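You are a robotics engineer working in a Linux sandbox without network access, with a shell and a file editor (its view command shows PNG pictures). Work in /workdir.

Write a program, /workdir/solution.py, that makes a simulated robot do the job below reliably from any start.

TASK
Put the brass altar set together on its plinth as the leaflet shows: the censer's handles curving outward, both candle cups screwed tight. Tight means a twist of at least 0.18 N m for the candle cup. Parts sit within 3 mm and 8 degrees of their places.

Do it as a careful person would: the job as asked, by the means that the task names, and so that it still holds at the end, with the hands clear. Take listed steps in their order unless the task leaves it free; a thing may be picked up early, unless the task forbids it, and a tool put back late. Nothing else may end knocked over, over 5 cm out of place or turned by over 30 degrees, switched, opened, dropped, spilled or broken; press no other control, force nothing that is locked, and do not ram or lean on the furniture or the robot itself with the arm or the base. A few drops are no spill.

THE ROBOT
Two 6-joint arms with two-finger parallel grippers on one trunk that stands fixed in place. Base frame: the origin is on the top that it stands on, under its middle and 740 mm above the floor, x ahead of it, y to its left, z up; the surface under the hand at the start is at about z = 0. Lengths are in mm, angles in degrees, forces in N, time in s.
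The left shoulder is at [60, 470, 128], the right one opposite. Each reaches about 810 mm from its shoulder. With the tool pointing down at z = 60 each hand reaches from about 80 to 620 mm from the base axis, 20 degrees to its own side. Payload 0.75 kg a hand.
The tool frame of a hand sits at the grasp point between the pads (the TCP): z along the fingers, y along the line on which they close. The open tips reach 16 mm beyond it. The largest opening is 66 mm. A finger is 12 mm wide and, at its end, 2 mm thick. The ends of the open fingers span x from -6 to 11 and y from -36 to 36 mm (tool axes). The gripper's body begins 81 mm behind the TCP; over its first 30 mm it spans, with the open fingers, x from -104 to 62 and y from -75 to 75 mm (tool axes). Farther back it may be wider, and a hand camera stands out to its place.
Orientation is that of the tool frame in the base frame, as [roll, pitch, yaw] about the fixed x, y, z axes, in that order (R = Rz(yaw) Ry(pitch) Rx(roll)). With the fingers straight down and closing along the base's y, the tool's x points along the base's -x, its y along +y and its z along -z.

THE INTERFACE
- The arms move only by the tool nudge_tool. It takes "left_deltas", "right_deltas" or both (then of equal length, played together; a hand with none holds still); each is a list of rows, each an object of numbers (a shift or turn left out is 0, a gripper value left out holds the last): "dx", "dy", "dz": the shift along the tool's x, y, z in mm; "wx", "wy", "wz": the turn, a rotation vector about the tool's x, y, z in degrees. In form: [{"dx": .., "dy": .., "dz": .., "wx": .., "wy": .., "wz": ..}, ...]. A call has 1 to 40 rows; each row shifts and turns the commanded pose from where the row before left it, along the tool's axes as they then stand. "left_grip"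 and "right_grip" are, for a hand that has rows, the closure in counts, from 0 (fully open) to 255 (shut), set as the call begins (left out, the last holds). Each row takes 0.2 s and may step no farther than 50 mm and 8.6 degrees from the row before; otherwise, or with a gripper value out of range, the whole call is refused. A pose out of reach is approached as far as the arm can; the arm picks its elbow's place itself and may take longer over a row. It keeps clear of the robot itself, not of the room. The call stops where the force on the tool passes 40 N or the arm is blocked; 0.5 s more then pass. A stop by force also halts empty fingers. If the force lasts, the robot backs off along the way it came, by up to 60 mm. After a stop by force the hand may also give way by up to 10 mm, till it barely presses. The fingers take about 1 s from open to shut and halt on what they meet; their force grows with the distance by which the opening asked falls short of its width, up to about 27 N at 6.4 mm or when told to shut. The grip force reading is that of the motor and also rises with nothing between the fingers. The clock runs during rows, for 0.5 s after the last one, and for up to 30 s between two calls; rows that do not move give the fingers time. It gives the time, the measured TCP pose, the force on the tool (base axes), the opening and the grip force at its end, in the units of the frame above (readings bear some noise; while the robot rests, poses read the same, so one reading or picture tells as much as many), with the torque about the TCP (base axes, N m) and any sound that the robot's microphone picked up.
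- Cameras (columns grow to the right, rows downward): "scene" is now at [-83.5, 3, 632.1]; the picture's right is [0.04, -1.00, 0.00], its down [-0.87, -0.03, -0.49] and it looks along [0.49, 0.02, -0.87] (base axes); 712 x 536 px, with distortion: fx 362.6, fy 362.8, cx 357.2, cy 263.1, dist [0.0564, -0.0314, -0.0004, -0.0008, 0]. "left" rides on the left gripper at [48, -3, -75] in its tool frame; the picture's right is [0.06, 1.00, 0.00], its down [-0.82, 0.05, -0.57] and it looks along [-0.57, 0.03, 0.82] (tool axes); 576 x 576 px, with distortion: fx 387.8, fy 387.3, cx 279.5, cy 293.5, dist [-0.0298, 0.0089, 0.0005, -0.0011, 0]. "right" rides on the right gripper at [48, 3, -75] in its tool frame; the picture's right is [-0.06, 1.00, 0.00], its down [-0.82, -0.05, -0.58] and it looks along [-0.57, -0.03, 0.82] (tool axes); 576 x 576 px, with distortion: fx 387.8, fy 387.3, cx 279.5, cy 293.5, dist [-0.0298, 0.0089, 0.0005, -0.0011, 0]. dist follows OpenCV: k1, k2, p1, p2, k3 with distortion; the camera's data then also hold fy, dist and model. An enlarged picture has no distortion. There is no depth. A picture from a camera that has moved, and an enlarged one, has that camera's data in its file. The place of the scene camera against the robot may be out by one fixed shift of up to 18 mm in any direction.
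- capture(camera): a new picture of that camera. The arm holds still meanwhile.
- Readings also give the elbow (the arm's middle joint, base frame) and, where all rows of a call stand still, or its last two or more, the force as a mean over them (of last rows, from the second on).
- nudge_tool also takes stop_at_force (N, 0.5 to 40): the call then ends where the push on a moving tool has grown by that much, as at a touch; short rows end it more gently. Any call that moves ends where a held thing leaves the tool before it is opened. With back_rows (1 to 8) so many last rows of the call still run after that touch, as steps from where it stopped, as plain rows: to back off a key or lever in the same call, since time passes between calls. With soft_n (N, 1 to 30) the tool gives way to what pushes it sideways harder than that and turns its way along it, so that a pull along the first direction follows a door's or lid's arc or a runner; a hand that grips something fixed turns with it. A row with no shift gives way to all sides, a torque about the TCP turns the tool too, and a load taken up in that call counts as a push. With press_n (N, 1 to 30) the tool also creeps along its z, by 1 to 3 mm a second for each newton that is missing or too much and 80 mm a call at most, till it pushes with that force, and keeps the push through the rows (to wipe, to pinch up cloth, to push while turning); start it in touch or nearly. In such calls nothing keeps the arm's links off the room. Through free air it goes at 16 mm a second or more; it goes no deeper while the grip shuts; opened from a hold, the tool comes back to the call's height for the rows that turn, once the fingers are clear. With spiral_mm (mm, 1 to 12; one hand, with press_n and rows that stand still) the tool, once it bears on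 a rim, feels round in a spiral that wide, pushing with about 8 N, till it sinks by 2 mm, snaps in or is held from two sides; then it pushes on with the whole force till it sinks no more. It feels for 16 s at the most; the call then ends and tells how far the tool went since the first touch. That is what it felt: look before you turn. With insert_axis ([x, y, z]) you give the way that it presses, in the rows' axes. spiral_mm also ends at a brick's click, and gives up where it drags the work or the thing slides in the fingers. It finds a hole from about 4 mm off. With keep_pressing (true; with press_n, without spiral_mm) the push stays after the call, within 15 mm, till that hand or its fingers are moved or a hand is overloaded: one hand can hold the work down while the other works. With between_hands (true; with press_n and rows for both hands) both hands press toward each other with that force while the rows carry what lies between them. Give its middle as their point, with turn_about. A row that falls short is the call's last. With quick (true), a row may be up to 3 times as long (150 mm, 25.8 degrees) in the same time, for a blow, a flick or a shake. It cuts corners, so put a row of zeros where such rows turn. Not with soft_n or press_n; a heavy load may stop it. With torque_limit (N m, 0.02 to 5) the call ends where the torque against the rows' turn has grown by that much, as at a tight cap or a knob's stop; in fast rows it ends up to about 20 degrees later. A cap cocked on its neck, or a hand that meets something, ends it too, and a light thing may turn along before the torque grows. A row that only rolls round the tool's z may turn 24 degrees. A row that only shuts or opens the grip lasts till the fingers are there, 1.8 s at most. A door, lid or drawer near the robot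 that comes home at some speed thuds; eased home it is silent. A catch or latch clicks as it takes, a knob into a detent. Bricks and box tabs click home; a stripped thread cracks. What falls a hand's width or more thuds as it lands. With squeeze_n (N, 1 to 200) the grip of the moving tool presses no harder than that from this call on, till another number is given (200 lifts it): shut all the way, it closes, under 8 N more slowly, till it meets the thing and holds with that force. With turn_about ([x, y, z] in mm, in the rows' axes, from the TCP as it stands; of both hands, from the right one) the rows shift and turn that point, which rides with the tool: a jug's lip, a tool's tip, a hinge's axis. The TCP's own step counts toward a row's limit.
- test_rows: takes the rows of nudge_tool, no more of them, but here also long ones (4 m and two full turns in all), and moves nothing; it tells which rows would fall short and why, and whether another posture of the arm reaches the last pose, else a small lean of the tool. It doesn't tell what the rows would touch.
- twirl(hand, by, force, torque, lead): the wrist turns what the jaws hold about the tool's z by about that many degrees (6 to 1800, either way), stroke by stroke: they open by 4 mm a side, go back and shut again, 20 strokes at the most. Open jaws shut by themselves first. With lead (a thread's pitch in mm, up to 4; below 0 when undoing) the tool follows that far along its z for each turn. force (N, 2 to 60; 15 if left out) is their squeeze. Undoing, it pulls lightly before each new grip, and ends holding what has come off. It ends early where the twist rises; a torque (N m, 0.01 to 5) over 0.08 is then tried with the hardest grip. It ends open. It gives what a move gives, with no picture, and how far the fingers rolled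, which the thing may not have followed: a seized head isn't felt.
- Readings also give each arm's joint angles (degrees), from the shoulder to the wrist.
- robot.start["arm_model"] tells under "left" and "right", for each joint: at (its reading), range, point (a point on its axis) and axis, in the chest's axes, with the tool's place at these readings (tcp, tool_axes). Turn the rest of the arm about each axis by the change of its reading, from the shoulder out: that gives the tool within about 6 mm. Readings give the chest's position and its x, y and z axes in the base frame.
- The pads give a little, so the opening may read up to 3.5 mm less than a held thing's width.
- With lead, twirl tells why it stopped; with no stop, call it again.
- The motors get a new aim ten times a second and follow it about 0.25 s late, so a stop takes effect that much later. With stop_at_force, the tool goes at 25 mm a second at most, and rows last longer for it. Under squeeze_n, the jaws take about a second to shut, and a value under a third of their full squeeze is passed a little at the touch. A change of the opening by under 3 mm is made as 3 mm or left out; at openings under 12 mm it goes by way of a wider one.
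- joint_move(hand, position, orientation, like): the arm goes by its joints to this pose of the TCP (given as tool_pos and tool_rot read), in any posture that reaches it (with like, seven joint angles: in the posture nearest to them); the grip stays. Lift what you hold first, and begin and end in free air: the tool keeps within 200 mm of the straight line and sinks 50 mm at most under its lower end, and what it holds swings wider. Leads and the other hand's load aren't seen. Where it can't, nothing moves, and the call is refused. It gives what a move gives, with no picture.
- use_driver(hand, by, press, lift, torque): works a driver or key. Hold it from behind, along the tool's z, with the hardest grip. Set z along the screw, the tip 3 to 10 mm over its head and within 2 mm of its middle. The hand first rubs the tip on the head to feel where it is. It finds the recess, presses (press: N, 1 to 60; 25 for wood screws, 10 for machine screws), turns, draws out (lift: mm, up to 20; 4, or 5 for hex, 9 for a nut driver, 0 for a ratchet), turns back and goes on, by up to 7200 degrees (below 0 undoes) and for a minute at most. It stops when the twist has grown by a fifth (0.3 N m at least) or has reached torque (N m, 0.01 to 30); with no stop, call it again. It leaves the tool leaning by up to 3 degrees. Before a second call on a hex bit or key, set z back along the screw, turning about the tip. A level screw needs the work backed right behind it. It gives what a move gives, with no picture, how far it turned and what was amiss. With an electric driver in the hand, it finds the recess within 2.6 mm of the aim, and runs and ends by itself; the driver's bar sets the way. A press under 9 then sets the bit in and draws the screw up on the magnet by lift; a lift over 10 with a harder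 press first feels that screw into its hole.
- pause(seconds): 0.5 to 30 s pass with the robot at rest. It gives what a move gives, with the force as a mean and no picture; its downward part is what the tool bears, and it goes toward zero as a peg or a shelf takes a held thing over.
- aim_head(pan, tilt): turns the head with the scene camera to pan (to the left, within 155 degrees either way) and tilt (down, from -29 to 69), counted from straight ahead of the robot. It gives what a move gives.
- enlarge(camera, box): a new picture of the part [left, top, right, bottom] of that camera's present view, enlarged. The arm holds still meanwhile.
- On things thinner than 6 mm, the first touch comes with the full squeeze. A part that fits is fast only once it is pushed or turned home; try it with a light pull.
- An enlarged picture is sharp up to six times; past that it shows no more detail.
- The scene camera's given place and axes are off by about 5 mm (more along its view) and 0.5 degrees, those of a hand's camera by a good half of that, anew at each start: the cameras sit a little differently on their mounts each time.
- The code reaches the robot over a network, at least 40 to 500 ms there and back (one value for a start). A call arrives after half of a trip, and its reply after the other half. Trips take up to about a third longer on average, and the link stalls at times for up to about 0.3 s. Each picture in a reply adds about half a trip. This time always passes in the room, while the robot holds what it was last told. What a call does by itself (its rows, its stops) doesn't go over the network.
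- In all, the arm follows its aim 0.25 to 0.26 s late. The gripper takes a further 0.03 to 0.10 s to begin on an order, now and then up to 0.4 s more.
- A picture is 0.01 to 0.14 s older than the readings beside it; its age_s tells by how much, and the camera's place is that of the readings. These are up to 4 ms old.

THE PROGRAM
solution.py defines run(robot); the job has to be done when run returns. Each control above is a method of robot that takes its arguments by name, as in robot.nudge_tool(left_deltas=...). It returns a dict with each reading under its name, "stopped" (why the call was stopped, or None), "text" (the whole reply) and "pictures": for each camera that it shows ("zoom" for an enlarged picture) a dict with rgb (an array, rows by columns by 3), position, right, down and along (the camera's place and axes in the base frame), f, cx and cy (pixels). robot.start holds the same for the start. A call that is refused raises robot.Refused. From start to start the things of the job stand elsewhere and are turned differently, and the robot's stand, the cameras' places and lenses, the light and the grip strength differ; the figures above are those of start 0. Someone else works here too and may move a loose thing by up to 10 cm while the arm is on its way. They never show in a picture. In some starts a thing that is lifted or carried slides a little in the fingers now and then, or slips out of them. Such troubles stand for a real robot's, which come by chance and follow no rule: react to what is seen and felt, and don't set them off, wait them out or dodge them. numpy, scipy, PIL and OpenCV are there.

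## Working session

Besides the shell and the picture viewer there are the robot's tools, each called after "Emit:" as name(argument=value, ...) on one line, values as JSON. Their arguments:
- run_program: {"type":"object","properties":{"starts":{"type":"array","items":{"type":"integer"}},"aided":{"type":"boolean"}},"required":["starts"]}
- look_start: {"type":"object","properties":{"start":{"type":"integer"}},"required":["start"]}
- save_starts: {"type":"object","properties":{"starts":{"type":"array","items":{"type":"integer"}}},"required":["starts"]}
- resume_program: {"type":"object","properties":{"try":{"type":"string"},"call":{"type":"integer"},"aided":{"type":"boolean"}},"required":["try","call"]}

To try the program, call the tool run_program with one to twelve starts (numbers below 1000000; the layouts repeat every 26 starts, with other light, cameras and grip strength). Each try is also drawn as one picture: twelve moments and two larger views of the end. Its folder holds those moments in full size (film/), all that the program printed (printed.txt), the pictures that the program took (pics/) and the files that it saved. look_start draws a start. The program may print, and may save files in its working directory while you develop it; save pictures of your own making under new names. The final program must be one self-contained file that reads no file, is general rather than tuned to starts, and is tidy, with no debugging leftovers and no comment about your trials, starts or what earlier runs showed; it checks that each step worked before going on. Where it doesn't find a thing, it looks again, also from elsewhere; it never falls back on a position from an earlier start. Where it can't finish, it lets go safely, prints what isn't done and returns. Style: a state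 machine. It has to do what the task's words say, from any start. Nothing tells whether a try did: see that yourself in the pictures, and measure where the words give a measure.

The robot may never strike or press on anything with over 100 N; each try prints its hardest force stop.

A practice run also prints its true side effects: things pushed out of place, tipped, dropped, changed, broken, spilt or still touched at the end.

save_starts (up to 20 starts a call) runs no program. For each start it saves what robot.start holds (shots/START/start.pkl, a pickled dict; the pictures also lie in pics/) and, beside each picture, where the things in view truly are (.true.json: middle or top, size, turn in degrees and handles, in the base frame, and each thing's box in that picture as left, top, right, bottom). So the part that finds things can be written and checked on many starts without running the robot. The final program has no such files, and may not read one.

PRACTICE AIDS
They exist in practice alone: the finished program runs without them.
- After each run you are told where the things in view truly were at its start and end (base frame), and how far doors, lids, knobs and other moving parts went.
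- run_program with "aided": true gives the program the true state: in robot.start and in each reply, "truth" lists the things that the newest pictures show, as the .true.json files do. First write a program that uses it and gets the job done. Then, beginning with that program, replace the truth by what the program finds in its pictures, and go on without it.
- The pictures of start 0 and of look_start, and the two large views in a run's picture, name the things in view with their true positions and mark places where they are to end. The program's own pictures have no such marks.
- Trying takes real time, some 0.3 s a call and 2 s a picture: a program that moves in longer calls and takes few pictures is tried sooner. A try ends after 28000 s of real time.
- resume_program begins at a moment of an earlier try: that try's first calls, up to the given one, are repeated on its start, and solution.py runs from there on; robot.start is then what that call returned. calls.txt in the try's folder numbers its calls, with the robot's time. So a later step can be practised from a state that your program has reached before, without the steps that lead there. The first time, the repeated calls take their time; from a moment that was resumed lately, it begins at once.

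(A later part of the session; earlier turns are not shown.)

```bash
cd /workdir; cat src/a_*.py src/b_*.py
```

```text
import copy
import itertools
from collections import namedtuple
from contextlib import suppress
from functools import cached_property, partial

import cv2
import numpy as np
from scipy.spatial import KDTree
from scipy.spatial.transform import Rotation


# ---------------------------------------------------------------- poses (mm, degrees)

UP = np.array([0.0, 0.0, 1.0])


def rot(vector):
    """The rotation matrix of a rotation vector."""
    return cv2.Rodrigues(np.radians(np.asarray(vector, float)))[0]


def rotvec(R):
    return np.degrees(Rotation.from_matrix(R).as_rotvec())


def spin(axis, angle):
    """The pose, or poses, turned by the angle about x, y or z."""
    angle = np.radians(angle)
    T = np.zeros(np.shape(angle) + (4, 4))
    i = "xyz".index(axis)
    j, k = (i + 1) % 3, (i + 2) % 3
    T[..., i, i] = T[..., 3, 3] = 1
    T[..., j, j] = T[..., k, k] = np.cos(angle)
    T[..., k, j] = np.sin(angle)
    T[..., j, k] = -T[..., k, j]
    return T


def pose(R=np.eye(3), p=(0, 0, 0)):
    T = np.zeros(np.broadcast_shapes(np.shape(R)[:-2], np.shape(p)[:-1]) + (4, 4))
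    T[..., :3, :3], T[..., :3, 3], T[..., 3, 3] = R, p, 1
    return T


def shift(x=0.0, y=0.0, z=0.0):
    return pose(p=np.stack(np.broadcast_arrays(x, y, z), axis=-1))


def inverse(T):
    R = np.swapaxes(T[..., :3, :3], -1, -2)
    return pose(R, -(R @ T[..., :3, 3:])[..., 0])


def apply(T, points):
    return np.asarray(points) @ T[:3, :3].T + T[:3, 3]


def from_twist(twist):
    return pose(rot(twist[3:]), twist[:3])


def to_twist(T):
    return np.concatenate([T[..., :3, 3], rotvec(T[..., :3, :3])], axis=-1)


def blend(A, B, f):
    """The pose at fraction f of the straight way from A to B."""
    turn = rotvec(A[:3, :3].T @ B[:3, :3])
    return pose(A[:3, :3] @ rot(turn * f), A[:3, 3] + (B[:3, 3] - A[:3, 3]) * f)


def gap(A, B):
    """The distance and the angle between poses."""
    cosine = (np.sum(A[..., :3, :3] * B[..., :3, :3], axis=(-1, -2)) - 1) / 2
    return np.linalg.norm(A[..., :3, 3] - B[..., :3, 3], axis=-1), np.degrees(np.arccos(np.clip(cosine, -1, 1)))


def unit(v):
    v = np.asarray(v, float)
    return v / np.maximum(np.linalg.norm(v, axis=-1, keepdims=True), 1e-12)


def angle_between(a, b):
    return np.degrees(np.arccos(np.clip(np.sum(unit(a) * unit(b), axis=-1), -1, 1)))


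def swing(a, b):
    """The smallest rotation that turns direction a into direction b."""
    return rot(unit(np.cross(a, b)) * angle_between(a, b))


def heading(v):
    return np.degrees(np.arctan2(v[..., 1], v[..., 0]))


def orthonormal(R):
    U, _, Vt = np.linalg.svd(R)
    return U @ Vt


# ---------------------------------------------------------------- meshes

def skin(rings):
    """A closed solid through rings of equally many points, anticlockwise seen from above."""
    rings = np.asarray(rings, float)
    count, n = rings.shape[:2]
    faces = []
    for k in range(count - 1):
        for i in range(n):
            a, b = k * n + i, k * n + (i + 1) % n
            faces += [(a, b, b + n), (a, b + n, a + n)]
    last = (count - 1) * n
    for i in range(1, n - 1):
        faces += [(0, i + 1, i), (last, last + i, last + i + 1)]
    return rings.reshape(-1, 3), np.array(faces)


def stack(sections):
    """A solid through rectangles given as (z, x from, x to, y from, y to)."""
    return skin([[(x1, y1, z), (x0, y1, z), (x0, y0, z), (x1, y0, z)] for z, x0, x1, y0, y1 in sections])


def loft(sections, x=0.0):
    """A solid through rectangles given as (length, width, z), centred at x."""
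    return stack([(z, x - a / 2, x + a / 2, -b / 2, b / 2) for a, b, z in sections])


def slab(length, width, height, radius):
    """A box with rounded edges."""
    arc = np.radians(np.linspace(0, 90, 5))
    around = np.concatenate([arc + k * np.pi / 2 for k in range(4)])
    corners = np.repeat([(1, 1), (-1, 1), (-1, -1), (1, -1)], len(arc), axis=0) * (np.array([length, width]) / 2 - radius)
    lower = [(radius * max(np.sin(a), 0.05), radius * (1 - np.cos(a))) for a in arc]
    profile = lower + [(r, height - z) for r, z in lower[::-1]]
    return skin([np.c_[corners + r * np.c_[np.cos(around), np.sin(around)], np.full(len(around), z)] for r, z in profile])


def lathe(profile, segments=24):
    """A turned solid whose profile is given as (radius, z)."""
    t = np.arange(segments) * 2 * np.pi / segments
    return skin([np.c_[r * np.cos(t), r * np.sin(t), np.full(segments, z)] for r, z in profile])


def tube(profile, segments=24):
    """A turned solid with a bore: its profile is a closed loop."""
    vertices, faces = lathe(profile + profile[:1], segments)
    count = len(profile) * segments
    return vertices[:count], faces[:2 * count] % count


def bent_bar(sides, thickness):
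    """A flat bar in the xz plane through pairs of (outer, inner) points."""
    h = thickness / 2
    return skin([[(a[0], h, a[1]), (b[0], h, b[1]), (b[0], -h, b[1]), (a[0], -h, a[1])] for a, b in sides])


class Mesh:
    """Solids of one material, with what is needed to draw them and to keep clear of them."""

    def __init__(self, material, *solids, spacing=3.0):
        self.material, self.spacing = material, spacing
        offsets = np.cumsum([0] + [len(v) for v, _ in solids])
        self.vertices = np.vstack([v for v, _ in solids])
        self.faces = np.vstack([f + o for (_, f), o in zip(solids, offsets)])
        a, b, c = self.vertices[self.faces.T]
        self.normals = unit(np.cross(b - a, c - a))
        owners = {}
        for k, face in enumerate(self.faces.tolist()):
            for i, j in zip(face, face[1:] + face[:1]):
                owners.setdefault((min(i, j), max(i, j)), []).append(k)
        edges, sides = np.array(list(owners)), np.array(list(owners.values()))
        bend = np.sum(self.normals[sides[:, 0]] * self.normals[sides[:, 1]], axis=1)
        keep = bend < 0.9999
        self.edges, self.sides, self.creased = edges[keep], sides[keep], bend[keep] < 0.88
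        self.low, self.high = self.vertices.min(0), self.vertices.max(0)
        self.middle = (self.low + self.high) / 2
        self.radius = np.linalg.norm(self.vertices - self.middle, axis=1).max()

    @cached_property
    def cloud(self):
        """Points that cover the surface about a spacing apart."""
        points = []
        for corners in self.vertices[self.faces]:
            lengths = np.linalg.norm(corners - np.roll(corners, 1, axis=0), axis=1)
            a, b, tip = np.roll(corners, 1 - lengths.argmin(), axis=0)
            u, v = (np.linspace(0, 1, int(1.5 * n / self.spacing) + 2) for n in (lengths.min(), lengths.max()))
            base = a + (b - a) * u[:, None]
            points.append((base + (tip - base) * v[:, None, None]).reshape(-1, 3))
        points = np.vstack(points)
        return points[np.unique(np.floor(points / self.spacing), axis=0, return_index=True)[1]]

    @cached_property
    def sparse(self):
        return self.cloud[::1 + len(self.cloud) // 400]
from a_geometry import *


# ---------------------------------------------------------------- the gripper

FULL_OPENING = 66.0
FINGERTIP = 16.0
PINCH = np.array([2.5, 0.0, 10.0])
# Sections of a finger, with y counted from its pad, and the boxes of the hand, as (z, x, x, y, y).
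FINGER_SECTIONS = np.array([(-72, -19, 19, 6, 26), (-52, -27, 28, 5.5, 26), (-32, -19.5, 17.3, 4.7, 23),
                            (-5, -9.7, 12, 2, 11), (FINGERTIP, -2.1, 7.9, 0, 1.5)])
HAND_BOXES = np.array([[(z, x0, x1, -y, y) for z in span] for span, x0, x1, y in [
    ((-105, -72), -20, 20, 75), ((-135, -80), -42, 32, 35), ((-95, -68), 36, 63, 16),
    ((-143, -91), -119, -40, 26), ((-200, -135), -36, 36, 36)]], float)
BOTH_FINGERS = FINGER_SECTIONS, FINGER_SECTIONS[:, [0, 1, 2, 4, 3]] * (1, 1, 1, -1, -1)
FINGER_ROOTS = [Mesh("black", stack(sections[:3]), spacing=5) for sections in BOTH_FINGERS]
FINGER_ENDS = [Mesh("black", stack(sections[2:])) for sections in BOTH_FINGERS]
HAND = Mesh("black", *map(stack, HAND_BOXES), spacing=8)


def opening_for(width):
    return min(width + 14, FULL_OPENING)


def finger_distances(points, closed, opened):
    """How far points in tool axes lie from the room that the fingers sweep between two openings."""
    x, y, z = points[..., 0], np.abs(points[..., 1]), points[..., 2]
    x0, x1, y0, y1 = (np.interp(z, FINGER_SECTIONS[:, 0], column) for column in FINGER_SECTIONS.T[1:])
    return box_distances(np.maximum(x0 - x, x - x1), np.maximum(closed / 2 + y0 - y, y - opened / 2 - y1),
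                         np.maximum(FINGER_SECTIONS[0, 0] - z, z - FINGERTIP))


def hand_distances(points):
    """How far points in tool axes lie from the gripper's body."""
    x, y, z = points[..., 0], np.abs(points[..., 1]), points[..., 2]
    return np.min([box_distances(np.maximum(x0 - x, x - x1), y - y1, np.maximum(z0 - z, z - z1))
                   for (z0, x0, x1, _, y1), (z1, *_) in HAND_BOXES], axis=0)


def box_distances(*beyond):
    """The signed distance from a box, given how far a point lies beyond its faces on each axis."""
    return np.sqrt(sum(np.maximum(d, 0) ** 2 for d in beyond)) + np.minimum(np.max(beyond, axis=0), 0)


# ---------------------------------------------------------------- the things on the table

FRAME_PITCH = 135.0
LUG_PITCH = 59.25


def plinth_frame(x, length):
    return loft([(length + 11.3, 63.3, 24), (length + 11.3, 63.3, 30), (length + 4.2, 56.2, 30),
                 (length + 1.2, 53.2, 28.5), (length + 1.2, 53.2, 24.01)], x)


def socket(x, outer, bottom, top, inner, depth):
    return loft([(outer, outer, bottom), (outer, outer, top), (inner + 2.4, inner + 2.4, top),
                 (inner, inner, top - 1.2), (inner, inner, top - depth)], x)


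# Where and along which line the fingers close, on what width, at what cost, and how far their tips pass the point.
Pinch = namedtuple("Pinch", "point closing width cost overlap", defaults=(0, 6))
Grasps = namedtuple("Grasps", "poses widths costs")
Handovers = namedtuple("Handovers", "gives takes turns costs")
X_AXIS, Y_AXIS = (1, 0, 0), (0, 1, 0)
UPRIGHT, UPSIDE_DOWN = np.eye(4), spin("y", 180)


class Kind:
    """A kind of thing: its shape, its symmetry, where it can be pinched and how it can lie."""

    def __init__(self, name, count, mesh, symmetry, pinches=(), steady=(UPRIGHT,), fallen=()):
        self.name, self.count, self.mesh, self.pinches = name, count, mesh, pinches
        self.round = symmetry is None
        self.copies = spin("z", np.linspace(0, 360, symmetry or 24, endpoint=False))
        self.steady, self.fallen = ([self.settled(T) for T in rests] for rests in (steady, fallen))

    def settled(self, T):
        """The thing turned as in T and lying on the table with its middle over the origin."""
        x, y, _ = apply(T, self.mesh.middle)
        return shift(-x, -y, -apply(T, self.mesh.vertices)[:, 2].min()) @ T

    @cached_property
    def grasps(self):
        """The tool poses, in the part's frame, that the open hand can reach and at which only the pads touch it."""
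        found = []
        for pinch, side, angle in itertools.product(self.pinches, (1, -1), range(0, 360, 10)):
            y = side * unit(pinch.closing)
            z = rot(y * angle) @ unit(np.cross(y, np.cross(y, UP)))
            T = pose(np.array([np.cross(y, z), y, z]).T, pinch.point) @ shift(-PINCH[0], 0, pinch.overlap - FINGERTIP)
            points, opened = apply(inverse(T), self.mesh.cloud), opening_for(pinch.width)
            if (finger_distances(points, pinch.width, pinch.width).min() > -0.3 and hand_distances(points).min() > 10
                    and all(finger_distances(points + back * UP, opened, opened).min() > 2.5 for back in (10, 25, 45))):
                found.append((T, pinch.width, pinch.cost))
        return Grasps(*map(np.array, zip(*found)))

    @cached_property
    def handovers(self):
        """Pairs of grasps, the second from above, that two hands can have at once, with the part's turn between."""
        poses, widths, costs = self.grasps
        turns = spin("z", [90, 270]) if self.round else self.copies
        found = []
        gives, takes = np.flatnonzero(costs < 1), np.flatnonzero((costs < 1) & (poses[:, 2, 2] < -0.8))
        for give, take, turn in itertools.product(gives, takes, turns):
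            T = inverse(poses[take]) @ inverse(turn) @ poses[give]
            if abs(T[1, 1]) < 0.1 and T[2, 2] < 0.2 and (give + take) % 2 == 0:
                fingers = np.vstack([mesh.cloud + (0, sign * y / 2, 0) for y in (widths[give], opening_for(widths[give]))
                                     for mesh, sign in zip(FINGER_ENDS + FINGER_ROOTS, (1, -1, 1, -1))])
                fingers, hand = apply(T, fingers[::3]), apply(T, HAND.cloud[::3])
                room = finger_distances(np.vstack([fingers, hand]), widths[take], opening_for(widths[take])).min()
                if room > 5 and min(hand_distances(hand).min() - 15, hand_distances(fingers).min()) > 15:
                    found.append((give, take, turn, 5 / room))
        return Handovers(*map(np.array, zip(*found))) if found else None


PLINTH = Kind("plinth", 1, Mesh(
    "red wood", slab(370, 110, 24, 5), plinth_frame(-FRAME_PITCH, 52), plinth_frame(0, 72),
    plinth_frame(FRAME_PITCH, 52), spacing=4), 2)

BLOCK = Kind("handle block", 1, Mesh(
    "light wood", slab(110, 50, 10, 1), *(socket(x, 20.4, 10, 24, 9.9, 13) for x in (-28.2, 28.2))), 2)

LEAFLET = Kind("leaflet", 1, Mesh(
    "paper", stack([(0, -213, 213, -96, 96), (265, -213, 213, -76, -72)]), spacing=12), 1)

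FOOT = Kind("candlestick foot", 2, Mesh(
    "brass", loft([(52, 52, 0), (52, 52, 16)]), lathe([(24, 16), (21.6, 21), (10.6, 26.8), (9, 33.5)], 32),
    lathe([(2.9, 33.5), (2.9, 107.5), (1.9, 109)], 16)),
    4, [Pinch((0, 0, 48), Y_AXIS, 6), Pinch((0, 0, 48), (1, 1, 0), 6, 0.1)],
    [UPRIGHT], [spin("y", 90), spin("y", 104.6)])

STAND = Kind("censer stand", 1, Mesh(
    "brass", loft([(72, 52, 0), (72, 52, 15.7), (48.2, 36.3, 26), (48.2, 36.3, 38), (40.2, 28.2, 38), (37.2, 25.2, 36.5),
                   (37.2, 25.2, 26)])),
    2, [Pinch((0, 0, 33), Y_AXIS, 36), Pinch((0, 0, 33), X_AXIS, 48, 0.3), Pinch((0, 0, 8), Y_AXIS, 52, 1)],
    [UPRIGHT], [UPSIDE_DOWN, spin("x", 90), spin("y", 90)])

BOWL = Kind("censer bowl", 1, Mesh(
    "brass", loft([(36, 24, 0), (36, 24, 12), (48, 36, 12), (83, 51.6, 23.5), (94.3, 56.2, 36.3), (94.3, 56.2, 72),
                   (90.2, 52.1, 72), (90.2, 52.1, 36)]),
    *(socket(x, 16.1, 34.4, 54, 9.7, 16) for x in (-LUG_PITCH, LUG_PITCH)),
    *(loft([(5, 12, 34.4), (5, 12, 53.5)], x) for x in (-49.3, 49.3))),
    2, [Pinch((0, 0, 58), Y_AXIS, 56)],
    [UPRIGHT], [UPSIDE_DOWN, spin("x", 90)])

LID = Kind("censer lid", 1, Mesh(
    "brass", loft([(88, 49, 0), (88, 49, 6), (96, 57.8, 6), (96, 57.8, 8.9), (59, 35.6, 23.2), (22, 20.4, 29.1)]),
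    lathe([(5.9, 29.1), (5.9, 35.2), (9.4, 39.1), (9.6, 48), (0.9, 60.4)])),
    2, [Pinch((0, 0, 44), rot(UP * a) @ Y_AXIS, 19) for a in (0, 45, 90, 135)],
    [UPRIGHT], [spin("x", 151), spin("y", 133)])

HANDLE = Kind("censer handle", 2, Mesh(
    "brass", loft([(9, 9, 0), (9, 9, 16)]),
    bent_bar([((5.7, 16), (-5.7, 16)), ((5.9, 46), (-5.7, 49)), ((18.8, 60.1), (10.5, 67)),
              ((26.1, 60.5), (25.2, 67.9))], 11.6)),
    1, [Pinch((0, 0, 26), X_AXIS, 11.5, overlap=4), Pinch((4, 0, 53), Y_AXIS, 12), Pinch((0, 0, 38), X_AXIS, 11.5, 1, 4),
        Pinch((0, 0, 7), X_AXIS, 9, 1.5, 3), Pinch((7.8, 0, 56), (0.73, 0, -0.68), 10.8, 1.5, 2.5)],
    [spin("x", 90), spin("x", -90)], [])

STEM = Kind("candlestick stem", 2, Mesh(
    "brass", tube([(4.55, 0), (10.6, 0), (10.25, 4.2), (8, 8), (11.8, 18), (12.8, 28), (11.8, 38), (8, 48),
                   (10.25, 51.8), (10.6, 56), (4.55, 56), (3.5, 55), (3.5, 1)])),
    None, [Pinch((0, 0, 29), Y_AXIS, 25.3)],
    [UPRIGHT], [spin("y", 94)])

DISH = Kind("drip dish", 2, Mesh(
    "brass", tube([(4.5, 0), (9, 0), (9, 5.9), (29, 5.9), (29, 16), (26.4, 16), (26.4, 7.4), (3.5, 7.9), (3.5, 1)], 40)),
    None, [Pinch((0, 0, 11), Y_AXIS, 58)],
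    [UPRIGHT], [UPSIDE_DOWN])

CUP = Kind("candle cup", 2, Mesh(
    "brass", lathe([(3.2, 12), (3.2, 1.1), (4.3, 0), (8.8, 0), (8.8, 13), (13.15, 18), (13.15, 36),
                    (10.15, 36), (10.15, 20)])),
    None, [Pinch((0, 0, 26), Y_AXIS, 26.6)],
    [spin("y", 76), UPRIGHT], [UPSIDE_DOWN, spin("y", 90)])

# A place takes one part of a kind. Its seat is given in the frame of the place that bears it
# (None for the plinth), and the part enters it from above over the given depth.
Place = namedtuple("Place", "kind bearer seat depth")
PLACES = {
    "first foot": Place(FOOT, None, shift(-FRAME_PITCH, 0, 24), 6),
    "second foot": Place(FOOT, None, shift(FRAME_PITCH, 0, 24), 6),
    "stand": Place(STAND, None, shift(z=24), 6),
    "bowl": Place(BOWL, "stand", shift(z=26), 12),
    "lid": Place(LID, "bowl", shift(z=66), 6),
    "first handle": Place(HANDLE, "bowl", shift(-LUG_PITCH, 0, 38) @ spin("z", 180), 16),
    "second handle": Place(HANDLE, "bowl", shift(LUG_PITCH, 0, 38), 16),
    "first stem": Place(STEM, "first foot", shift(z=33.5), 75.5),
    "second stem": Place(STEM, "second foot", shift(z=33.5), 75.5),
    "first dish": Place(DISH, "first foot", shift(z=89.5), 19.5),
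    "second dish": Place(DISH, "second foot", shift(z=89.5), 19.5),
    "first cup": Place(CUP, "first foot", shift(z=100.4), 8.6),
    "second cup": Place(CUP, "second foot", shift(z=100.4), 8.6),
}
# A cup's seat is where its thread begins; screwed tight, it sits this much lower.
THREAD = 2.9
PARTS = [FOOT, STAND, BOWL, LID, HANDLE, STEM, DISH, CUP]
```

```bash
cd /workdir; cat src/d_*.py
```

```text
from c_vision import *


# ---------------------------------------------------------------- the arms

class Trouble(Exception):
    """A step did not go as planned."""


UPPER_ARM = np.array([59.55, 0.0, 300.0])
FOREARM, WRIST_TO_TOOL = 300.0, 199.8
JOINT_EASE = np.array([(-145, -72, 63, -105, 38, -135), (145, 42, 143, 105, 100, 135)], float)
JOINT_LIMITS = np.array([(-165, -92, 28, -165, 18, -165), (165, 64, 168, 165, 120, 165)], float)
JOINT_STOPS = JOINT_LIMITS + [[-9], [5.5]]
MOST_TRIM = np.array([0.3, 0.7, 1.0, 0.5, 0.6, 0.5])
TOUCH = 9.0
ARM_BASE = Mesh("black", lathe([(104, -128), (104, -118), (70, -54), (55, 30)], 16), spacing=8)
UPPER_LINK = Mesh("black", stack([(z, -35, x, -52, 52) for z, x in ((-30, 35), (240, 35), (270, 90), (335, 90))]),
                  spacing=15)
FORE_LINK = Mesh("black", loft([(70, 100, -30), (70, 90, 130), (60, 80, 330)]), spacing=15)

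# How far things may be from where they are read: the joints, the shoulder's place and tilt, two lengths, the tool.
LINKAGE_SIGMA = [2.5] * 6 + [2.5] * 3 + [0.6] * 2 + [2.5] * 2 + [1.2] * 3
SLACK_SIGMA = [0.4] * 3 + [0.12] * 3
MOUNT_SIGMA = [2.5, 2.5, 5.0] + [0.3] * 3


def link_poses(joints, lengths=(0.0, 0.0)):
    """The upper arm, the forearm and the tool, seen from the shoulder."""
    a, s, e, r, p, t = np.moveaxis(joints, -1, 0)
    upper = spin("z", a) @ spin("y", s)
    fore = upper @ shift(UPPER_ARM[0], 0, UPPER_ARM[2] + lengths[0]) @ spin("y", e)
    wrist = fore @ shift(z=FOREARM + lengths[1]) @ spin("z", r) @ spin("y", p) @ spin("z", t)
    return upper, fore, wrist @ shift(z=WRIST_TO_TOOL)


def joints_for(T):
    """The joint angles for tool poses seen from the shoulder; the arm is stretched where they are out of reach."""
    wrist = T[..., :3, 3] - WRIST_TO_TOOL * T[..., :3, 2]
    upper, offset = np.linalg.norm(UPPER_ARM), np.arctan2(UPPER_ARM[0], UPPER_ARM[2])
    bend = np.arccos(np.clip((np.sum(wrist ** 2, axis=-1) - upper ** 2 - FOREARM ** 2) / (2 * upper * FOREARM), -1, 1))
    lean = np.arctan2(np.hypot(wrist[..., 0], wrist[..., 1]), wrist[..., 2])
    lean = lean - np.arctan2(FOREARM * np.sin(bend), upper + FOREARM * np.cos(bend))
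    a, s, e = heading(wrist), np.degrees(lean - offset), np.degrees(bend + offset)
    M = inverse(spin("z", a) @ spin("y", s + e)) @ T
    p = np.degrees(np.arccos(np.clip(M[..., 2, 2], -1, 1)))
    return np.stack([a, s, e, heading(M[..., :2, 2]), p, 180 - heading(M[..., 2, :2]) % 360], axis=-1)


def strain(joints):
    """A cost that grows towards the joints' limits and is infinite beyond them."""
    costs = ((joints - np.clip(joints, *JOINT_EASE)) / (20, 20, 25, 60, 20, 30)) ** 2
    within = np.all(joints == np.clip(joints, *JOINT_LIMITS), axis=-1)
    return np.where(within, np.sum(costs * np.maximum(costs, 1), axis=-1), np.inf)


class Linkage(Frame):
    """Where the tool is, given the joints' readings and the small errors of the arm."""

    size = len(LINKAGE_SIGMA)

    def __init__(self, shoulder):
        super().__init__(shoulder)
        self.shoulder, self.joints, self.errors = shoulder, np.zeros(6), np.zeros(self.size)

    def poses(self, joints, errors=None):
        errors = self.errors if errors is None else errors
        base = self.shoulder @ from_twist(np.r_[errors[6:11], 0])
        upper, fore, tool = link_poses(joints + errors[:6], errors[11:13])
        return base @ upper, base @ fore, base @ tool @ pose(p=errors[13:])

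    def solve(self, T):
        """The readings at which the tool truly has the given poses."""
        base = self.shoulder @ from_twist(np.r_[self.errors[6:11], 0])
        wanted = joints_for(inverse(base) @ T @ pose(p=-self.errors[13:]))
        longer = link_poses(wanted, self.errors[11:13])[2]
        return 2 * wanted - joints_for(longer) - self.errors[:6]

    def turn(self, joints):
        self.joints, self.T, self.known_levers = joints, self.poses(joints)[2], None

    def move(self, step):
        levers = self.known_levers
        self.errors = self.errors + step
        self.turn(self.joints)
        self.known_levers = levers

    def levers(self):
        if self.known_levers is None:
            moved = np.array([self.poses(self.joints, self.errors + step)[2] for step in np.eye(self.size) * 0.01])
            self.known_levers = to_twist(inverse(self.T) @ moved).T / 0.01
        return self.known_levers


class Arm:
    """One arm: its frames and bodies, and how it is moved despite the play of its joints."""

    def __init__(self, robot, side, belief):
        self.robot, self.side, self.belief = robot, side, belief
        self.shoulder = pose(p=np.add(robot.start["chest position"], robot.start["arm_model"][side]["point"][1]).round())
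        self.linkage = Linkage(self.shoulder)
        self.tool = Frame(np.eye(4), self.linkage)
        self.links = [Body(ARM_BASE, self.shoulder), Body(UPPER_LINK, np.eye(4)), Body(FORE_LINK, np.eye(4))]
        self.fingers = [Body(mesh, np.eye(4), self.tool) for mesh in FINGER_ENDS + FINGER_ROOTS]
        self.bodies = self.links + self.fingers + [Body(HAND, np.eye(4), self.tool)]
        mount = inverse(self.read_pose(robot.start)) @ camera_pose(robot.start["pictures"][side])
        self.camera = Camera(robot, side, mount, self.tool)
        for frame, sigma in ((self.linkage, LINKAGE_SIGMA), (self.tool, SLACK_SIGMA), (self.camera, MOUNT_SIGMA)):
            belief.reset(frame, sigma)
        self.take(robot.start)
        self.aim, self.aim_known = self.joints, False
        self.trim = np.zeros((2, 6))
        self.load, self.shut = None, False

    @property
    def joints(self):
        return self.linkage.joints

    @property
    def pose(self):
        return self.tool.world

    @property
    def pinching(self):
        return self.shut and self.opening > 2

    @property
    def twist(self):
        """The torque that resists a clockwise turn about the vertical, from its share in the wrist's last joint."""
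        return np.dot(self.reply[self.side + "_torque"], self.pose[:3, 2]) / self.pose[2, 2]

    def read_pose(self, reply):
        turn = Rotation.from_euler("xyz", reply[self.side + "_tool_rot"], degrees=True)
        return pose(turn.as_matrix(), reply[self.side + "_tool_pos"])

    def place_fingers(self, opening):
        for finger, sign in zip(self.fingers, (1, -1, 1, -1)):
            finger.T = shift(y=sign * opening / 2)

    def take(self, reply):
        self.reply, self.opening = reply, reply[self.side + "_opening"]
        self.place_fingers(self.opening)
        joints = joints_for(inverse(self.shoulder) @ self.read_pose(reply))
        self.belief.fade(self.tool, np.exp(-np.linalg.norm(joints - self.joints) / 60), SLACK_SIGMA)
        self.linkage.turn(joints)
        self.links[1].T, self.links[2].T, _ = self.linkage.poses(joints)

    def solve(self, T):
        return self.linkage.solve(T @ inverse(self.tool.T))

    def call(self, control, **arguments):
        """Runs one of the robot's controls; a stop or a refusal is trouble."""
        try:
            self.take(getattr(self.robot, control)(**arguments))
        except self.robot.Refused as refusal:
            raise Trouble(f"{control} was refused: {refusal}")
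        if self.reply["stopped"] or "out of reach" in self.reply["text"]:
            self.aim_known = False
        if self.reply["stopped"]:
            raise Trouble(f"the {self.side} arm was stopped: {self.reply['stopped']}")

    def play_band(self, joints):
        """How far the aim leads each joint while it turns backwards, and while it turns forwards."""
        reach = (spin("y", joints[1])[0, :3] @ UPPER_ARM + FOREARM * np.sin(np.radians(joints[1] + joints[2]))) / 400
        return self.trim + [(-0.12, -0.1 - 2.1 * reach, -0.6, -0.17, -0.27, -0.17),
                            (0.14, 0.55 - 0.85 * reach, 0.3, 0.17, 0.2, 0.15)]

    def regain(self):
        """Gives the arm an absolute aim where it stands, since rows only add to the last aim."""
        self.aim, aim = self.joints, self.joints + self.play_band(self.joints).mean(0)
        T = self.shoulder @ link_poses(aim)[2]
        with suppress(Trouble):
            self.call("joint_move", hand=self.side, position=T[:3, 3].tolist(), like=self.reply[self.side + "_joint angles"],
                      orientation=Rotation.from_matrix(T[:3, :3]).as_euler("xyz", degrees=True).tolist())
            self.aim, self.aim_known = aim, True

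    def follow(self, path, still=1):
        """Takes the joints through the given readings, one to a row, and tells which way each went last."""
        if not self.aim_known:
            self.regain()
        aims, last, lead, ways = [self.aim], self.joints, self.aim - self.joints, np.zeros(6, int)
        for joints in path:
            moving = np.abs(joints - last) > 0.04
            ways, last = np.where(moving, np.sign(joints - last), ways), np.where(moving, joints, last)
            backwards, forwards = self.play_band(joints)
            aim = joints + np.select([ways > 0, ways < 0], [forwards, backwards], lead)
            distance, angle = gap(*link_poses(np.array([aims[-1], aim]))[2])
            aims += list(np.linspace(aims[-1], aim, 2 + int(max(distance / 42, angle / 7.5)))[1:])
        poses = link_poses(np.array(aims + aims[-1:] * still))[2]
        rows = [dict(zip(("dx", "dy", "dz", "wx", "wy", "wz"), row))
                for row in to_twist(inverse(poses[:-1]) @ poses[1:]).tolist()]
        for first in range(0, len(rows), 40):
            self.call("nudge_tool", **{self.side + "_deltas": rows[first:first + 40]})
            self.aim = aims[min(first + 40, len(aims) - 1)]
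        if gap(*link_poses(np.array([self.joints, last]))[2])[0] > 25:
            self.aim_known = False
            raise Trouble(f"the {self.side} arm has not followed its way")
        return ways

    def line(self, start, goal, pace):
        """Readings that take the tool straight from one pose to another, so many millimetres apart."""
        distance, angle = gap(start, goal)
        steps = 1 + int(max(distance, 4 * angle) / pace)
        return self.solve(np.array([blend(start, goal, f) for f in np.arange(1, steps + 1) / steps]))

    @staticmethod
    def sweep(corners, pace, ease=True):
        """Readings that lead through corners, the tool at most so many millimetres apart, gently at both ends."""
        dense = np.vstack([np.linspace(a, b, 12, endpoint=False) for a, b in zip(corners, corners[1:])] + [corners[-1]])
        poses = link_poses(dense)[2]
        distance, angle = gap(poses[:-1], poses[1:])
        steps = np.maximum.reduce([distance, 4.5 * angle, 4.5 * np.abs(np.diff(dense, axis=0)).max(1)])
        along = np.r_[0, np.cumsum(steps)]
        ramp = np.cumsum(np.minimum(pace, (4 if ease else pace) * 1.7 ** np.arange(200.0).clip(0, 20)))
        half = np.r_[ramp[ramp < along[-1] / 2 - 2], along[-1] / 2]
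        places = np.r_[half, along[-1] - half[-2::-1], along[-1]]
        return np.array([np.interp(places, along, column) for column in dense.T]).T

    def can_glide(self, start, goal):
        path = self.line(start, goal, 5)
        return np.all((path > JOINT_STOPS[0]) & (path < JOINT_STOPS[1]))

    def backed(self, T, distance):
        """The tool pose drawn back along the fingers, by the distance or as far as the joints allow."""
        poses = (T @ shift(z=-back) for back in np.arange(distance, 0, -8))
        return next((goal for goal in poses if self.can_glide(T, goal)), T)

    def glide(self, goal, pace=4.0, free=True):
        """Moves the tool straight to a pose; in free air, what it misses by improves the play bands."""
        if not self.can_glide(blend(self.pose, goal, 0.8), goal):
            raise Trouble(f"the {self.side} arm cannot go straight there")
        path = self.line(self.pose, goal, pace)
        ways = self.follow(path)
        if free and self.aim_known:
            self.trim += np.clip(path[-1] - self.joints, -1, 1) * np.where(ways == [[-1], [1]], 0.4, 0.15 * np.abs(ways))
            self.trim = np.clip(self.trim, -MOST_TRIM, MOST_TRIM)

    def creep(self, goal):
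        """Glides along the fingers to a pose, at last in small steps; tells whether it got there without touching down."""
        self.glide(goal @ shift(z=-8), 5)
        unloaded = self.reply[self.side + "_force"][2]
        for back in (6, 4, 2, 0):
            self.glide(goal @ shift(z=-back), free=False)
            if self.reply[self.side + "_force"][2] > max(unloaded, 3) + TOUCH:
                self.glide(shift(z=1) @ self.pose, free=False)
                return False
        return True

    def settle(self, goal, point=PINCH, tolerance=0.5, tries=6):
        """Glides until a point of the tool is close enough to where the goal has it, and tells how close."""
        for attempt in range(tries + 1):
            miss = apply(goal, point) - apply(self.pose, point)
            miss = np.linalg.norm(miss * (1, 1, 0.3))
            if attempt == tries or miss < tolerance * (1 + 0.15 * attempt) and gap(goal, self.pose)[1] < 1:
                return miss
            self.glide(goal)

    def grip(self, opening):
        counts, self.shut = int(np.clip(255 * (1 - opening / FULL_OPENING), 0, 255)), opening == 0
        self.call("nudge_tool", **{self.side + "_deltas": [{"dx": 0.0}], self.side + "_grip": counts})
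```

```bash
cd /workdir; cat src/e_*.py
```

```text
from d_arm import *


# ---------------------------------------------------------------- what is where

CAMERA_POLE = Body(Mesh("black", skin([lathe([(r, z)], 12)[0] + (x, 0, 0) for r, x, z in (
    (60, 0, 0), (60, 0, 20), (38, -9, 21), (38, -200, 450))]), spacing=15), np.eye(4))
PLINTH_TOP = 26.0
ON_THE_TABLE = (0.0, 0.0, 0.15, 0.25, 0.25, 0.0)
PERCHED = (0.0, 0.0, 8.0, 10.0, 10.0, 0.0)
SHOVED_SIGMA = (35.0, 35.0, 0.0, 0.0, 0.0, 6.0)
MISFIT_SIGMA = (1.5, 1.5, 0.0, 0.0, 0.0, 1.0)
NUDGED_SIGMA = (0.4, 0.4, 0.0, 0.0, 0.0, 0.1)
SEATED_SIGMA = (0.4, 0.4, 2.0, 1.5, 1.5, 2.0)
RELEASED_SIGMA = np.array([1.0, 1.0, 2.0, 1.5, 1.5, 2.0])
RATTLE_SIGMA = (0.25, 0.25, 0.1, 0.2, 0.2, 0.4)
PICTURE_SIGMA = (0.1, 0.1, 0.1, 0.04, 0.04, 0.04)
Guess = namedtuple("Guess", "score kind pose")


class Thing(Body):
    """A thing that pictures have shown; quality tells how well it matched them."""

    def __init__(self, kind, T):
        super().__init__(kind.mesh, T)
        self.kind, self.quality = kind, 0.0


def overlap(a, b):
    """Whether two bodies come close as seen from above."""
    if np.linalg.norm((a.middle - b.middle)[:2]) > a.mesh.radius + b.mesh.radius:
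        return False
    first, second = (apply(body.world, body.mesh.cloud)[:, :2] for body in (a, b))
    return KDTree(second).query(first[::5])[0].min() < 3


def nearest_copy(kind, wanted, present):
    """The pose that looks like the wanted one and takes the least turn from the present one."""
    if kind.round:
        return pose(swing(present[:3, 2], wanted[:3, 2]) @ present[:3, :3], wanted[:3, 3])
    copies = wanted @ kind.copies
    return copies[np.argmin(gap(copies, present)[1])]


class World:
    """The arms, the things on the table, and the looking that keeps track of them."""

    def __init__(self, robot):
        self.robot, self.belief = robot, Belief()
        self.arms = [Arm(robot, side, self.belief) for side in ("left", "right")]
        stand = Frame(np.eye(4))
        self.head = Frame(np.eye(4), stand)
        self.eye = Camera(robot, "scene", np.eye(4), self.head)
        self.belief.reset(stand, (8, 8, 8, 0.05, 0.05, 0.05))
        self.belief.reset(self.eye, (4, 4, 6, 0.5, 0.5, 0.5))
        self.things, self.seated = [], {}

    @property
    def bodies(self):
        return self.things + [body for arm in self.arms for body in arm.bodies] + [CAMERA_POLE]

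    @property
    def plinth(self):
        return next(iter(self.all_of(PLINTH)), None)

    def all_of(self, kind):
        return [thing for thing in self.things if thing.kind is kind]

    def loose(self, kind=None):
        return [thing for thing in self.things if thing.parent is None and thing.kind in ([kind] if kind else PARTS)]

    def add(self, kind, T):
        """Adds a thing that lies on the table or, where it overlaps another, perhaps on that."""
        thing = Thing(kind, T)
        perched = kind in PARTS and any(overlap(thing, other) for other in self.things if other.kind is not LEAFLET)
        self.things.append(thing)
        self.belief.reset(thing, np.add(PERCHED if perched else ON_THE_TABLE, (15, 15, 0, 0, 0, 6)), pose(p=thing.middle))
        return thing

    def forget(self, thing):
        """Drops a thing, and all that it bears, from what is known."""
        for other in [other for other in self.things if thing in other.chain()]:
            self.things.remove(other)
            self.belief.forget(other)
        self.seated = {name: part for name, part in self.seated.items() if part in self.things}

    def attach(self, thing, parent, T, sigma, axes=None):
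        """Puts a thing at a pose in the world, from where it moves with the parent."""
        thing.parent, thing.T = parent, inverse(parent.world) @ T if parent else T
        self.belief.reset(thing, sigma, axes)

    def bearer(self, name):
        return self.seated[PLACES[name].bearer] if PLACES[name].bearer else self.plinth

    def seat(self, name):
        return self.bearer(name).world @ PLACES[name].seat

    def open_places(self, kind):
        """The empty places for a kind of part whose bearers are there."""
        return [name for name, place in PLACES.items() if place.kind is kind and name not in self.seated
                and self.plinth and place.bearer in (None, *self.seated)]

    def offset(self, name, part):
        """The shift and the turn of a part from a seat."""
        return to_twist(inverse(nearest_copy(part.kind, self.seat(name), part.world)) @ part.world)

    def sits(self, name, part):
        """Whether a part is down in a seat, with no corner of its underside left on the rim."""
        T, mesh = from_twist(self.offset(name, part)), part.mesh
        highest = apply(T, mesh.vertices[mesh.vertices[:, 2] < 0.1])[:, 2].max()
        aside = np.hypot(*(apply(T, mesh.middle) - mesh.middle)[:2])
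        return -3 - THREAD * (part.kind is CUP) < highest < 3 and aside < 5 and gap(T, np.eye(4))[1] < 10

    def engaged(self, part):
        """How far a part has to rise to be free of the seat that it may be in."""
        offsets = {name: self.offset(name, part) for name in self.open_places(part.kind)}
        return max([0] + [PLACES[name].depth - offset[2] for name, offset in offsets.items() if np.hypot(*offset[:2]) < 12])

    def take_in(self, name, part):
        """From now on the part is taken to be in the seat, which holds it sideways."""
        T = nearest_copy(part.kind, self.seat(name), part.world) @ shift(z=self.offset(name, part)[2])
        self.attach(part, self.bearer(name), T, SEATED_SIGMA)
        self.seated[name] = part

    # ------------------------------------------------------------ pictures

    def overview(self):
        picture = self.robot.capture(camera="scene")["pictures"]["scene"]
        self.head.T = camera_pose(picture)
        return View(picture, self.eye)

    def look(self, views, watched, reach=None):
        """Corrects the belief from the views, and tells which of the watched bodies they bear out."""
        for view in views:
            view.frame = Frame(np.eye(4), view.frame)
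            self.belief.reset(view.frame, PICTURE_SIGMA)
        saved, seen = self.belief.save(), []
        sightings = [(view, body) for body in watched for view in views if view.shows(body)]
        while sightings:
            fit = Fit(self.belief, sightings, self.bodies, reach)
            outlines = {body: fit.agreement(body) for _, body in sightings}
            shares = {body: share for body, (share, count) in outlines.items() if count >= 10}
            worst = min(shares, key=shares.get, default=None)
            if worst is None or shares[worst] > 0.5:
                inner = {body: fit.agreement(body, outline=False) for body in outlines}
                seen = [body for body, (share, count) in inner.items() if body in shares or share > 0.5 and count > 30]
                break
            self.belief.restore(saved)
            sightings = [(view, body) for view, body in sightings if body is not worst]
        for view in views:
            self.belief.forget(view.frame)
        return seen

    def look_at_set(self, views, parts):
        """Looks at the plinth, what is on it and some parts, which are sought more widely if they are not seen."""
        for thing in [self.plinth, *self.seated.values()]:
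            self.belief.loosen(thing, RATTLE_SIGMA if thing.parent else NUDGED_SIGMA)
        watched = dict.fromkeys([*parts, self.plinth, *self.seated.values()])
        seen = self.look(views, watched)
        missed = [part for part in parts if part not in seen]
        for part in missed:
            self.belief.loosen(part, RELEASED_SIGMA * 2.5)
        return self.look(views, watched) if missed else seen

    def locate_camera(self, arm):
        """Finds how a hand's camera sits on its mount from where it sees the dark fingers at two openings."""
        shifts = np.mgrid[-12:13:1.5, -12:13:1.5, -15:16:1.5].reshape(3, -1).T
        views, scores = {}, np.zeros(len(shifts))
        for opening in (20.4, FULL_OPENING):
            arm.grip(opening)
            view = views[opening] = arm.camera.view()
            for finger in arm.fingers[:2]:
                points, normals, outline = edge_samples(view, finger, arm.fingers)
                pixels = view.pixels(apply(inverse(arm.camera.world) @ finger.world, points[outline]) - shifts[:, None])
                inside, outside = (view.sample(pixels + side * normals[outline]).max(2) + 12 for side in (-5, 5))
                scores += np.tanh(np.log(outside / inside) / 0.3).sum(1)
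        arm.camera.move(np.r_[shifts[scores.argmax()], 0, 0, 0])
        for opening, view in views.items():
            arm.place_fingers(opening)
            self.look([view], arm.fingers[:2], 7)

    # ------------------------------------------------------------ finding things

    def survey(self, view):
        """Identifies what is new in a view."""
        if not self.all_of(LEAFLET):
            self.find_leaflet(view)
        for kind in (PLINTH, BLOCK):
            for blob in [] if self.all_of(kind) else self.evidence(view, kind.mesh.material).blobs(600)[:2]:
                if self.identify(view, blob, [kind]):
                    break
        tried = []
        for _ in range(30):
            blobs = [blob for blob in self.evidence(view, "brass").blobs(150)
                     if not any(np.abs(blob.mean(0) - pixel).max() < 2 for pixel in tried)]
            if not blobs or all(len(self.all_of(kind)) >= kind.count for kind in PARTS):
                break
            tried.append(blobs[0].mean(0))
            part = self.identify(view, blobs[0], PARTS)
            for name in self.open_places(part.kind) if part else []:
                if self.sits(name, part):
                    self.take_in(name, part)

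    def drop_vanished(self, view):
        """Forgets the things that a view no longer shows where they were, and tells which."""
        things = self.loose() + self.all_of(BLOCK) + list(self.seated.values())
        vanished = [thing for thing in things if self.support(view, thing) < (0.25 if thing.parent else 0.4)]
        for thing in vanished:
            self.forget(thing)
        return vanished

    def follow_plinth(self, view):
        """Makes sure of the plinth's place, in case it has been moved."""
        for sigma in (NUDGED_SIGMA, SHOVED_SIGMA):
            self.belief.loosen(self.plinth, sigma)
            if self.plinth in self.look([view], [self.plinth, *self.seated.values()]):
                return
        self.forget(self.plinth)

    def evidence(self, view, material, zoom=1.0):
        """What the view shows of a material, apart from the known bodies."""
        hiding = [body for body in self.bodies if body.mesh.material in (material, "black", "brass", "paper")]
        evidence = Evidence(view, material, hiding, min(1.0, zoom))
        if material != "brass":
            evidence.tone[Evidence(view, "brass", [], evidence.zoom).tone > 0.45] = 0
        return evidence

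    def support(self, view, thing):
        """How much of a thing's colour the view shows where the thing should be visible."""
        points = apply(thing.world, thing.mesh.sparse)
        pixels = view.project(points)
        pixels = pixels[view.holds(pixels)]
        index = view.cast(self.bodies, pixels)[0]
        columns, rows = np.round(pixels[index == self.bodies.index(thing)]).astype(int).T
        tones = cv2.dilate(view.tones[thing.mesh.material], np.ones((3, 3)))[rows, columns]
        tones = tones[(tones > 0) | (view.tones["grey"][rows, columns] < 0)]
        return tones.mean() if len(tones) > 0.3 * len(points) else 1.0

    def find_leaflet(self, view):
        """The leaflet stands facing the robot. It is as pale as the wall, so it is found by the edges of its lower part."""
        half, front = LEAFLET.mesh.high[:2]
        lower = np.linspace((-half, front - 3, 5), (half, front - 3, 5), 15)
        side = np.linspace((half, front - 3, 5), (half, front - 28, 44), 6)
        edges = np.vstack([lower, side, side * (-1, 1, 1)])
        inward = np.repeat([(0, -6, 9), (-9, 0, 0), (9, 0, 0)], (15, 6, 6), axis=0)
        x, y, yaw = np.mgrid[440:780:8, -200:340:8, 82:99:4].reshape(3, -1)
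        poses, tone = shift(x, y) @ spin("z", yaw), self.evidence(view, "paper").tone
        pixels = (view.project(points @ poses[:, :3, :3].transpose(0, 2, 1) + poses[:, None, :3, 3])
                  for points in (edges + inward, edges - inward))
        inside, outside = (cv2.remap(tone, places.astype(np.float32), None, cv2.INTER_LINEAR) for places in pixels)
        scores = np.mean(inside - outside, axis=1)
        if scores.max() > 0.5:
            view = copy.copy(view)
            view.frame = Frame(view.frame.world)
            Fit(self.belief, [(view, self.add(LEAFLET, poses[scores.argmax()]))], self.bodies, 7)

    def identify(self, view, blob, kinds):
        """Finds the kind and pose that best explain a patch of colour, and adds that thing."""
        points = view.on_level(blob, 20)
        extent = np.linalg.norm(points - points.mean(0), axis=1).max()
        close = view.camera.closeup(points.mean(0), extent + 50)
        best = None
        for rests in ("steady", "fallen"):
            guesses = self.guesses(close, view, blob, kinds, rests)
            for guess in map(partial(self.refine, close), guesses):
                best = guess if best is None or guess.score > best.score else best
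            if best and best.score > 0.85:
                break
        if best is None or best.score < 0.55:
            return None
        thing, _ = self.add_fitted(close, best)
        thing.quality = best.score
        self.belief.loosen(thing, MISFIT_SIGMA, pose(p=thing.middle))
        if len(self.all_of(best.kind)) > best.kind.count:
            self.forget(min(self.loose(best.kind), key=lambda part: part.quality))
        return thing if thing in self.things else None

    def guesses(self, close, view, blob, kinds, rests):
        """The likeliest few ways in which things of the given kinds can lie to give that silhouette."""
        points = view.on_level(blob, 20)
        scale = close.scale(points.mean(0))
        extent = np.linalg.norm(points - points.mean(0), axis=1).max()
        evidence = self.evidence(close, kinds[0].mesh.material, min(1.0, 45 / extent) / scale)
        over_plinth = self.plinth and np.all(np.abs(
            apply(inverse(self.plinth.world), view.on_level(blob.mean(0), PLINTH_TOP + 10))) < PLINTH.mesh.high + 15)
        found = []
        for kind in kinds:
            for T in map(self.seat, self.open_places(kind)):
                found.append(Guess(evidence.match(kind.mesh, T, 3 * scale)[0], kind, T))
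            for rest, floor in itertools.product(getattr(kind, rests), (0, PLINTH_TOP) if over_plinth else (0,)):
                rest = shift(z=floor) @ rest
                height = apply(rest, kind.mesh.middle)[2]
                x, y, _ = view.on_level(blob.mean(0), height)
                pixel, tried = close.project((x, y, height)), []
                for yaw in range(0, 360 // len(kind.copies) if abs(rest[2, 2]) > 0.99 else 360, 15 if kind.round else 10):
                    T = shift(x, y) @ spin("z", yaw) @ rest
                    score, offset = evidence.match(kind.mesh, T, (18 + 0.7 * abs(extent - kind.mesh.radius)) * scale)
                    tried.append(Guess(score, kind, pose(p=close.on_level(pixel + offset, height) - (x, y, height)) @ T))
                scores = np.array([guess.score for guess in tried])
                peaks = (scores >= np.roll(scores, 1)) & (scores >= np.roll(scores, -1))
                found += itertools.compress(tried, peaks)
        found.sort(key=lambda guess: -guess.score)
        return [guess for guess in found[:4] if guess.score > max(0.5, found[0].score - 0.35)]

    def add_fitted(self, view, guess):
        thing = self.add(guess.kind, guess.pose)
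        reach = max(7, (3 + 0.06 * thing.mesh.radius) * view.scale(thing.middle))
        return thing, Fit(self.belief, [(view, thing)], self.bodies, reach)

    def refine(self, view, guess):
        """Fits a guess to the edges in a view and scores it from 0 to 1, leaving the belief as it was."""
        saved = self.belief.save()
        evidence = self.evidence(view, guess.kind.mesh.material, 1.5 / view.scale(guess.pose[:3, 3]))
        thing, fit = self.add_fitted(view, guess)
        score = 0.5 * fit.agreement()[0] + 0.25 * evidence.match(thing.mesh, thing.world, 0)[0]
        refined = Guess(score, guess.kind, thing.world)
        self.things.remove(thing)
        self.belief.restore(saved)
        return refined
```

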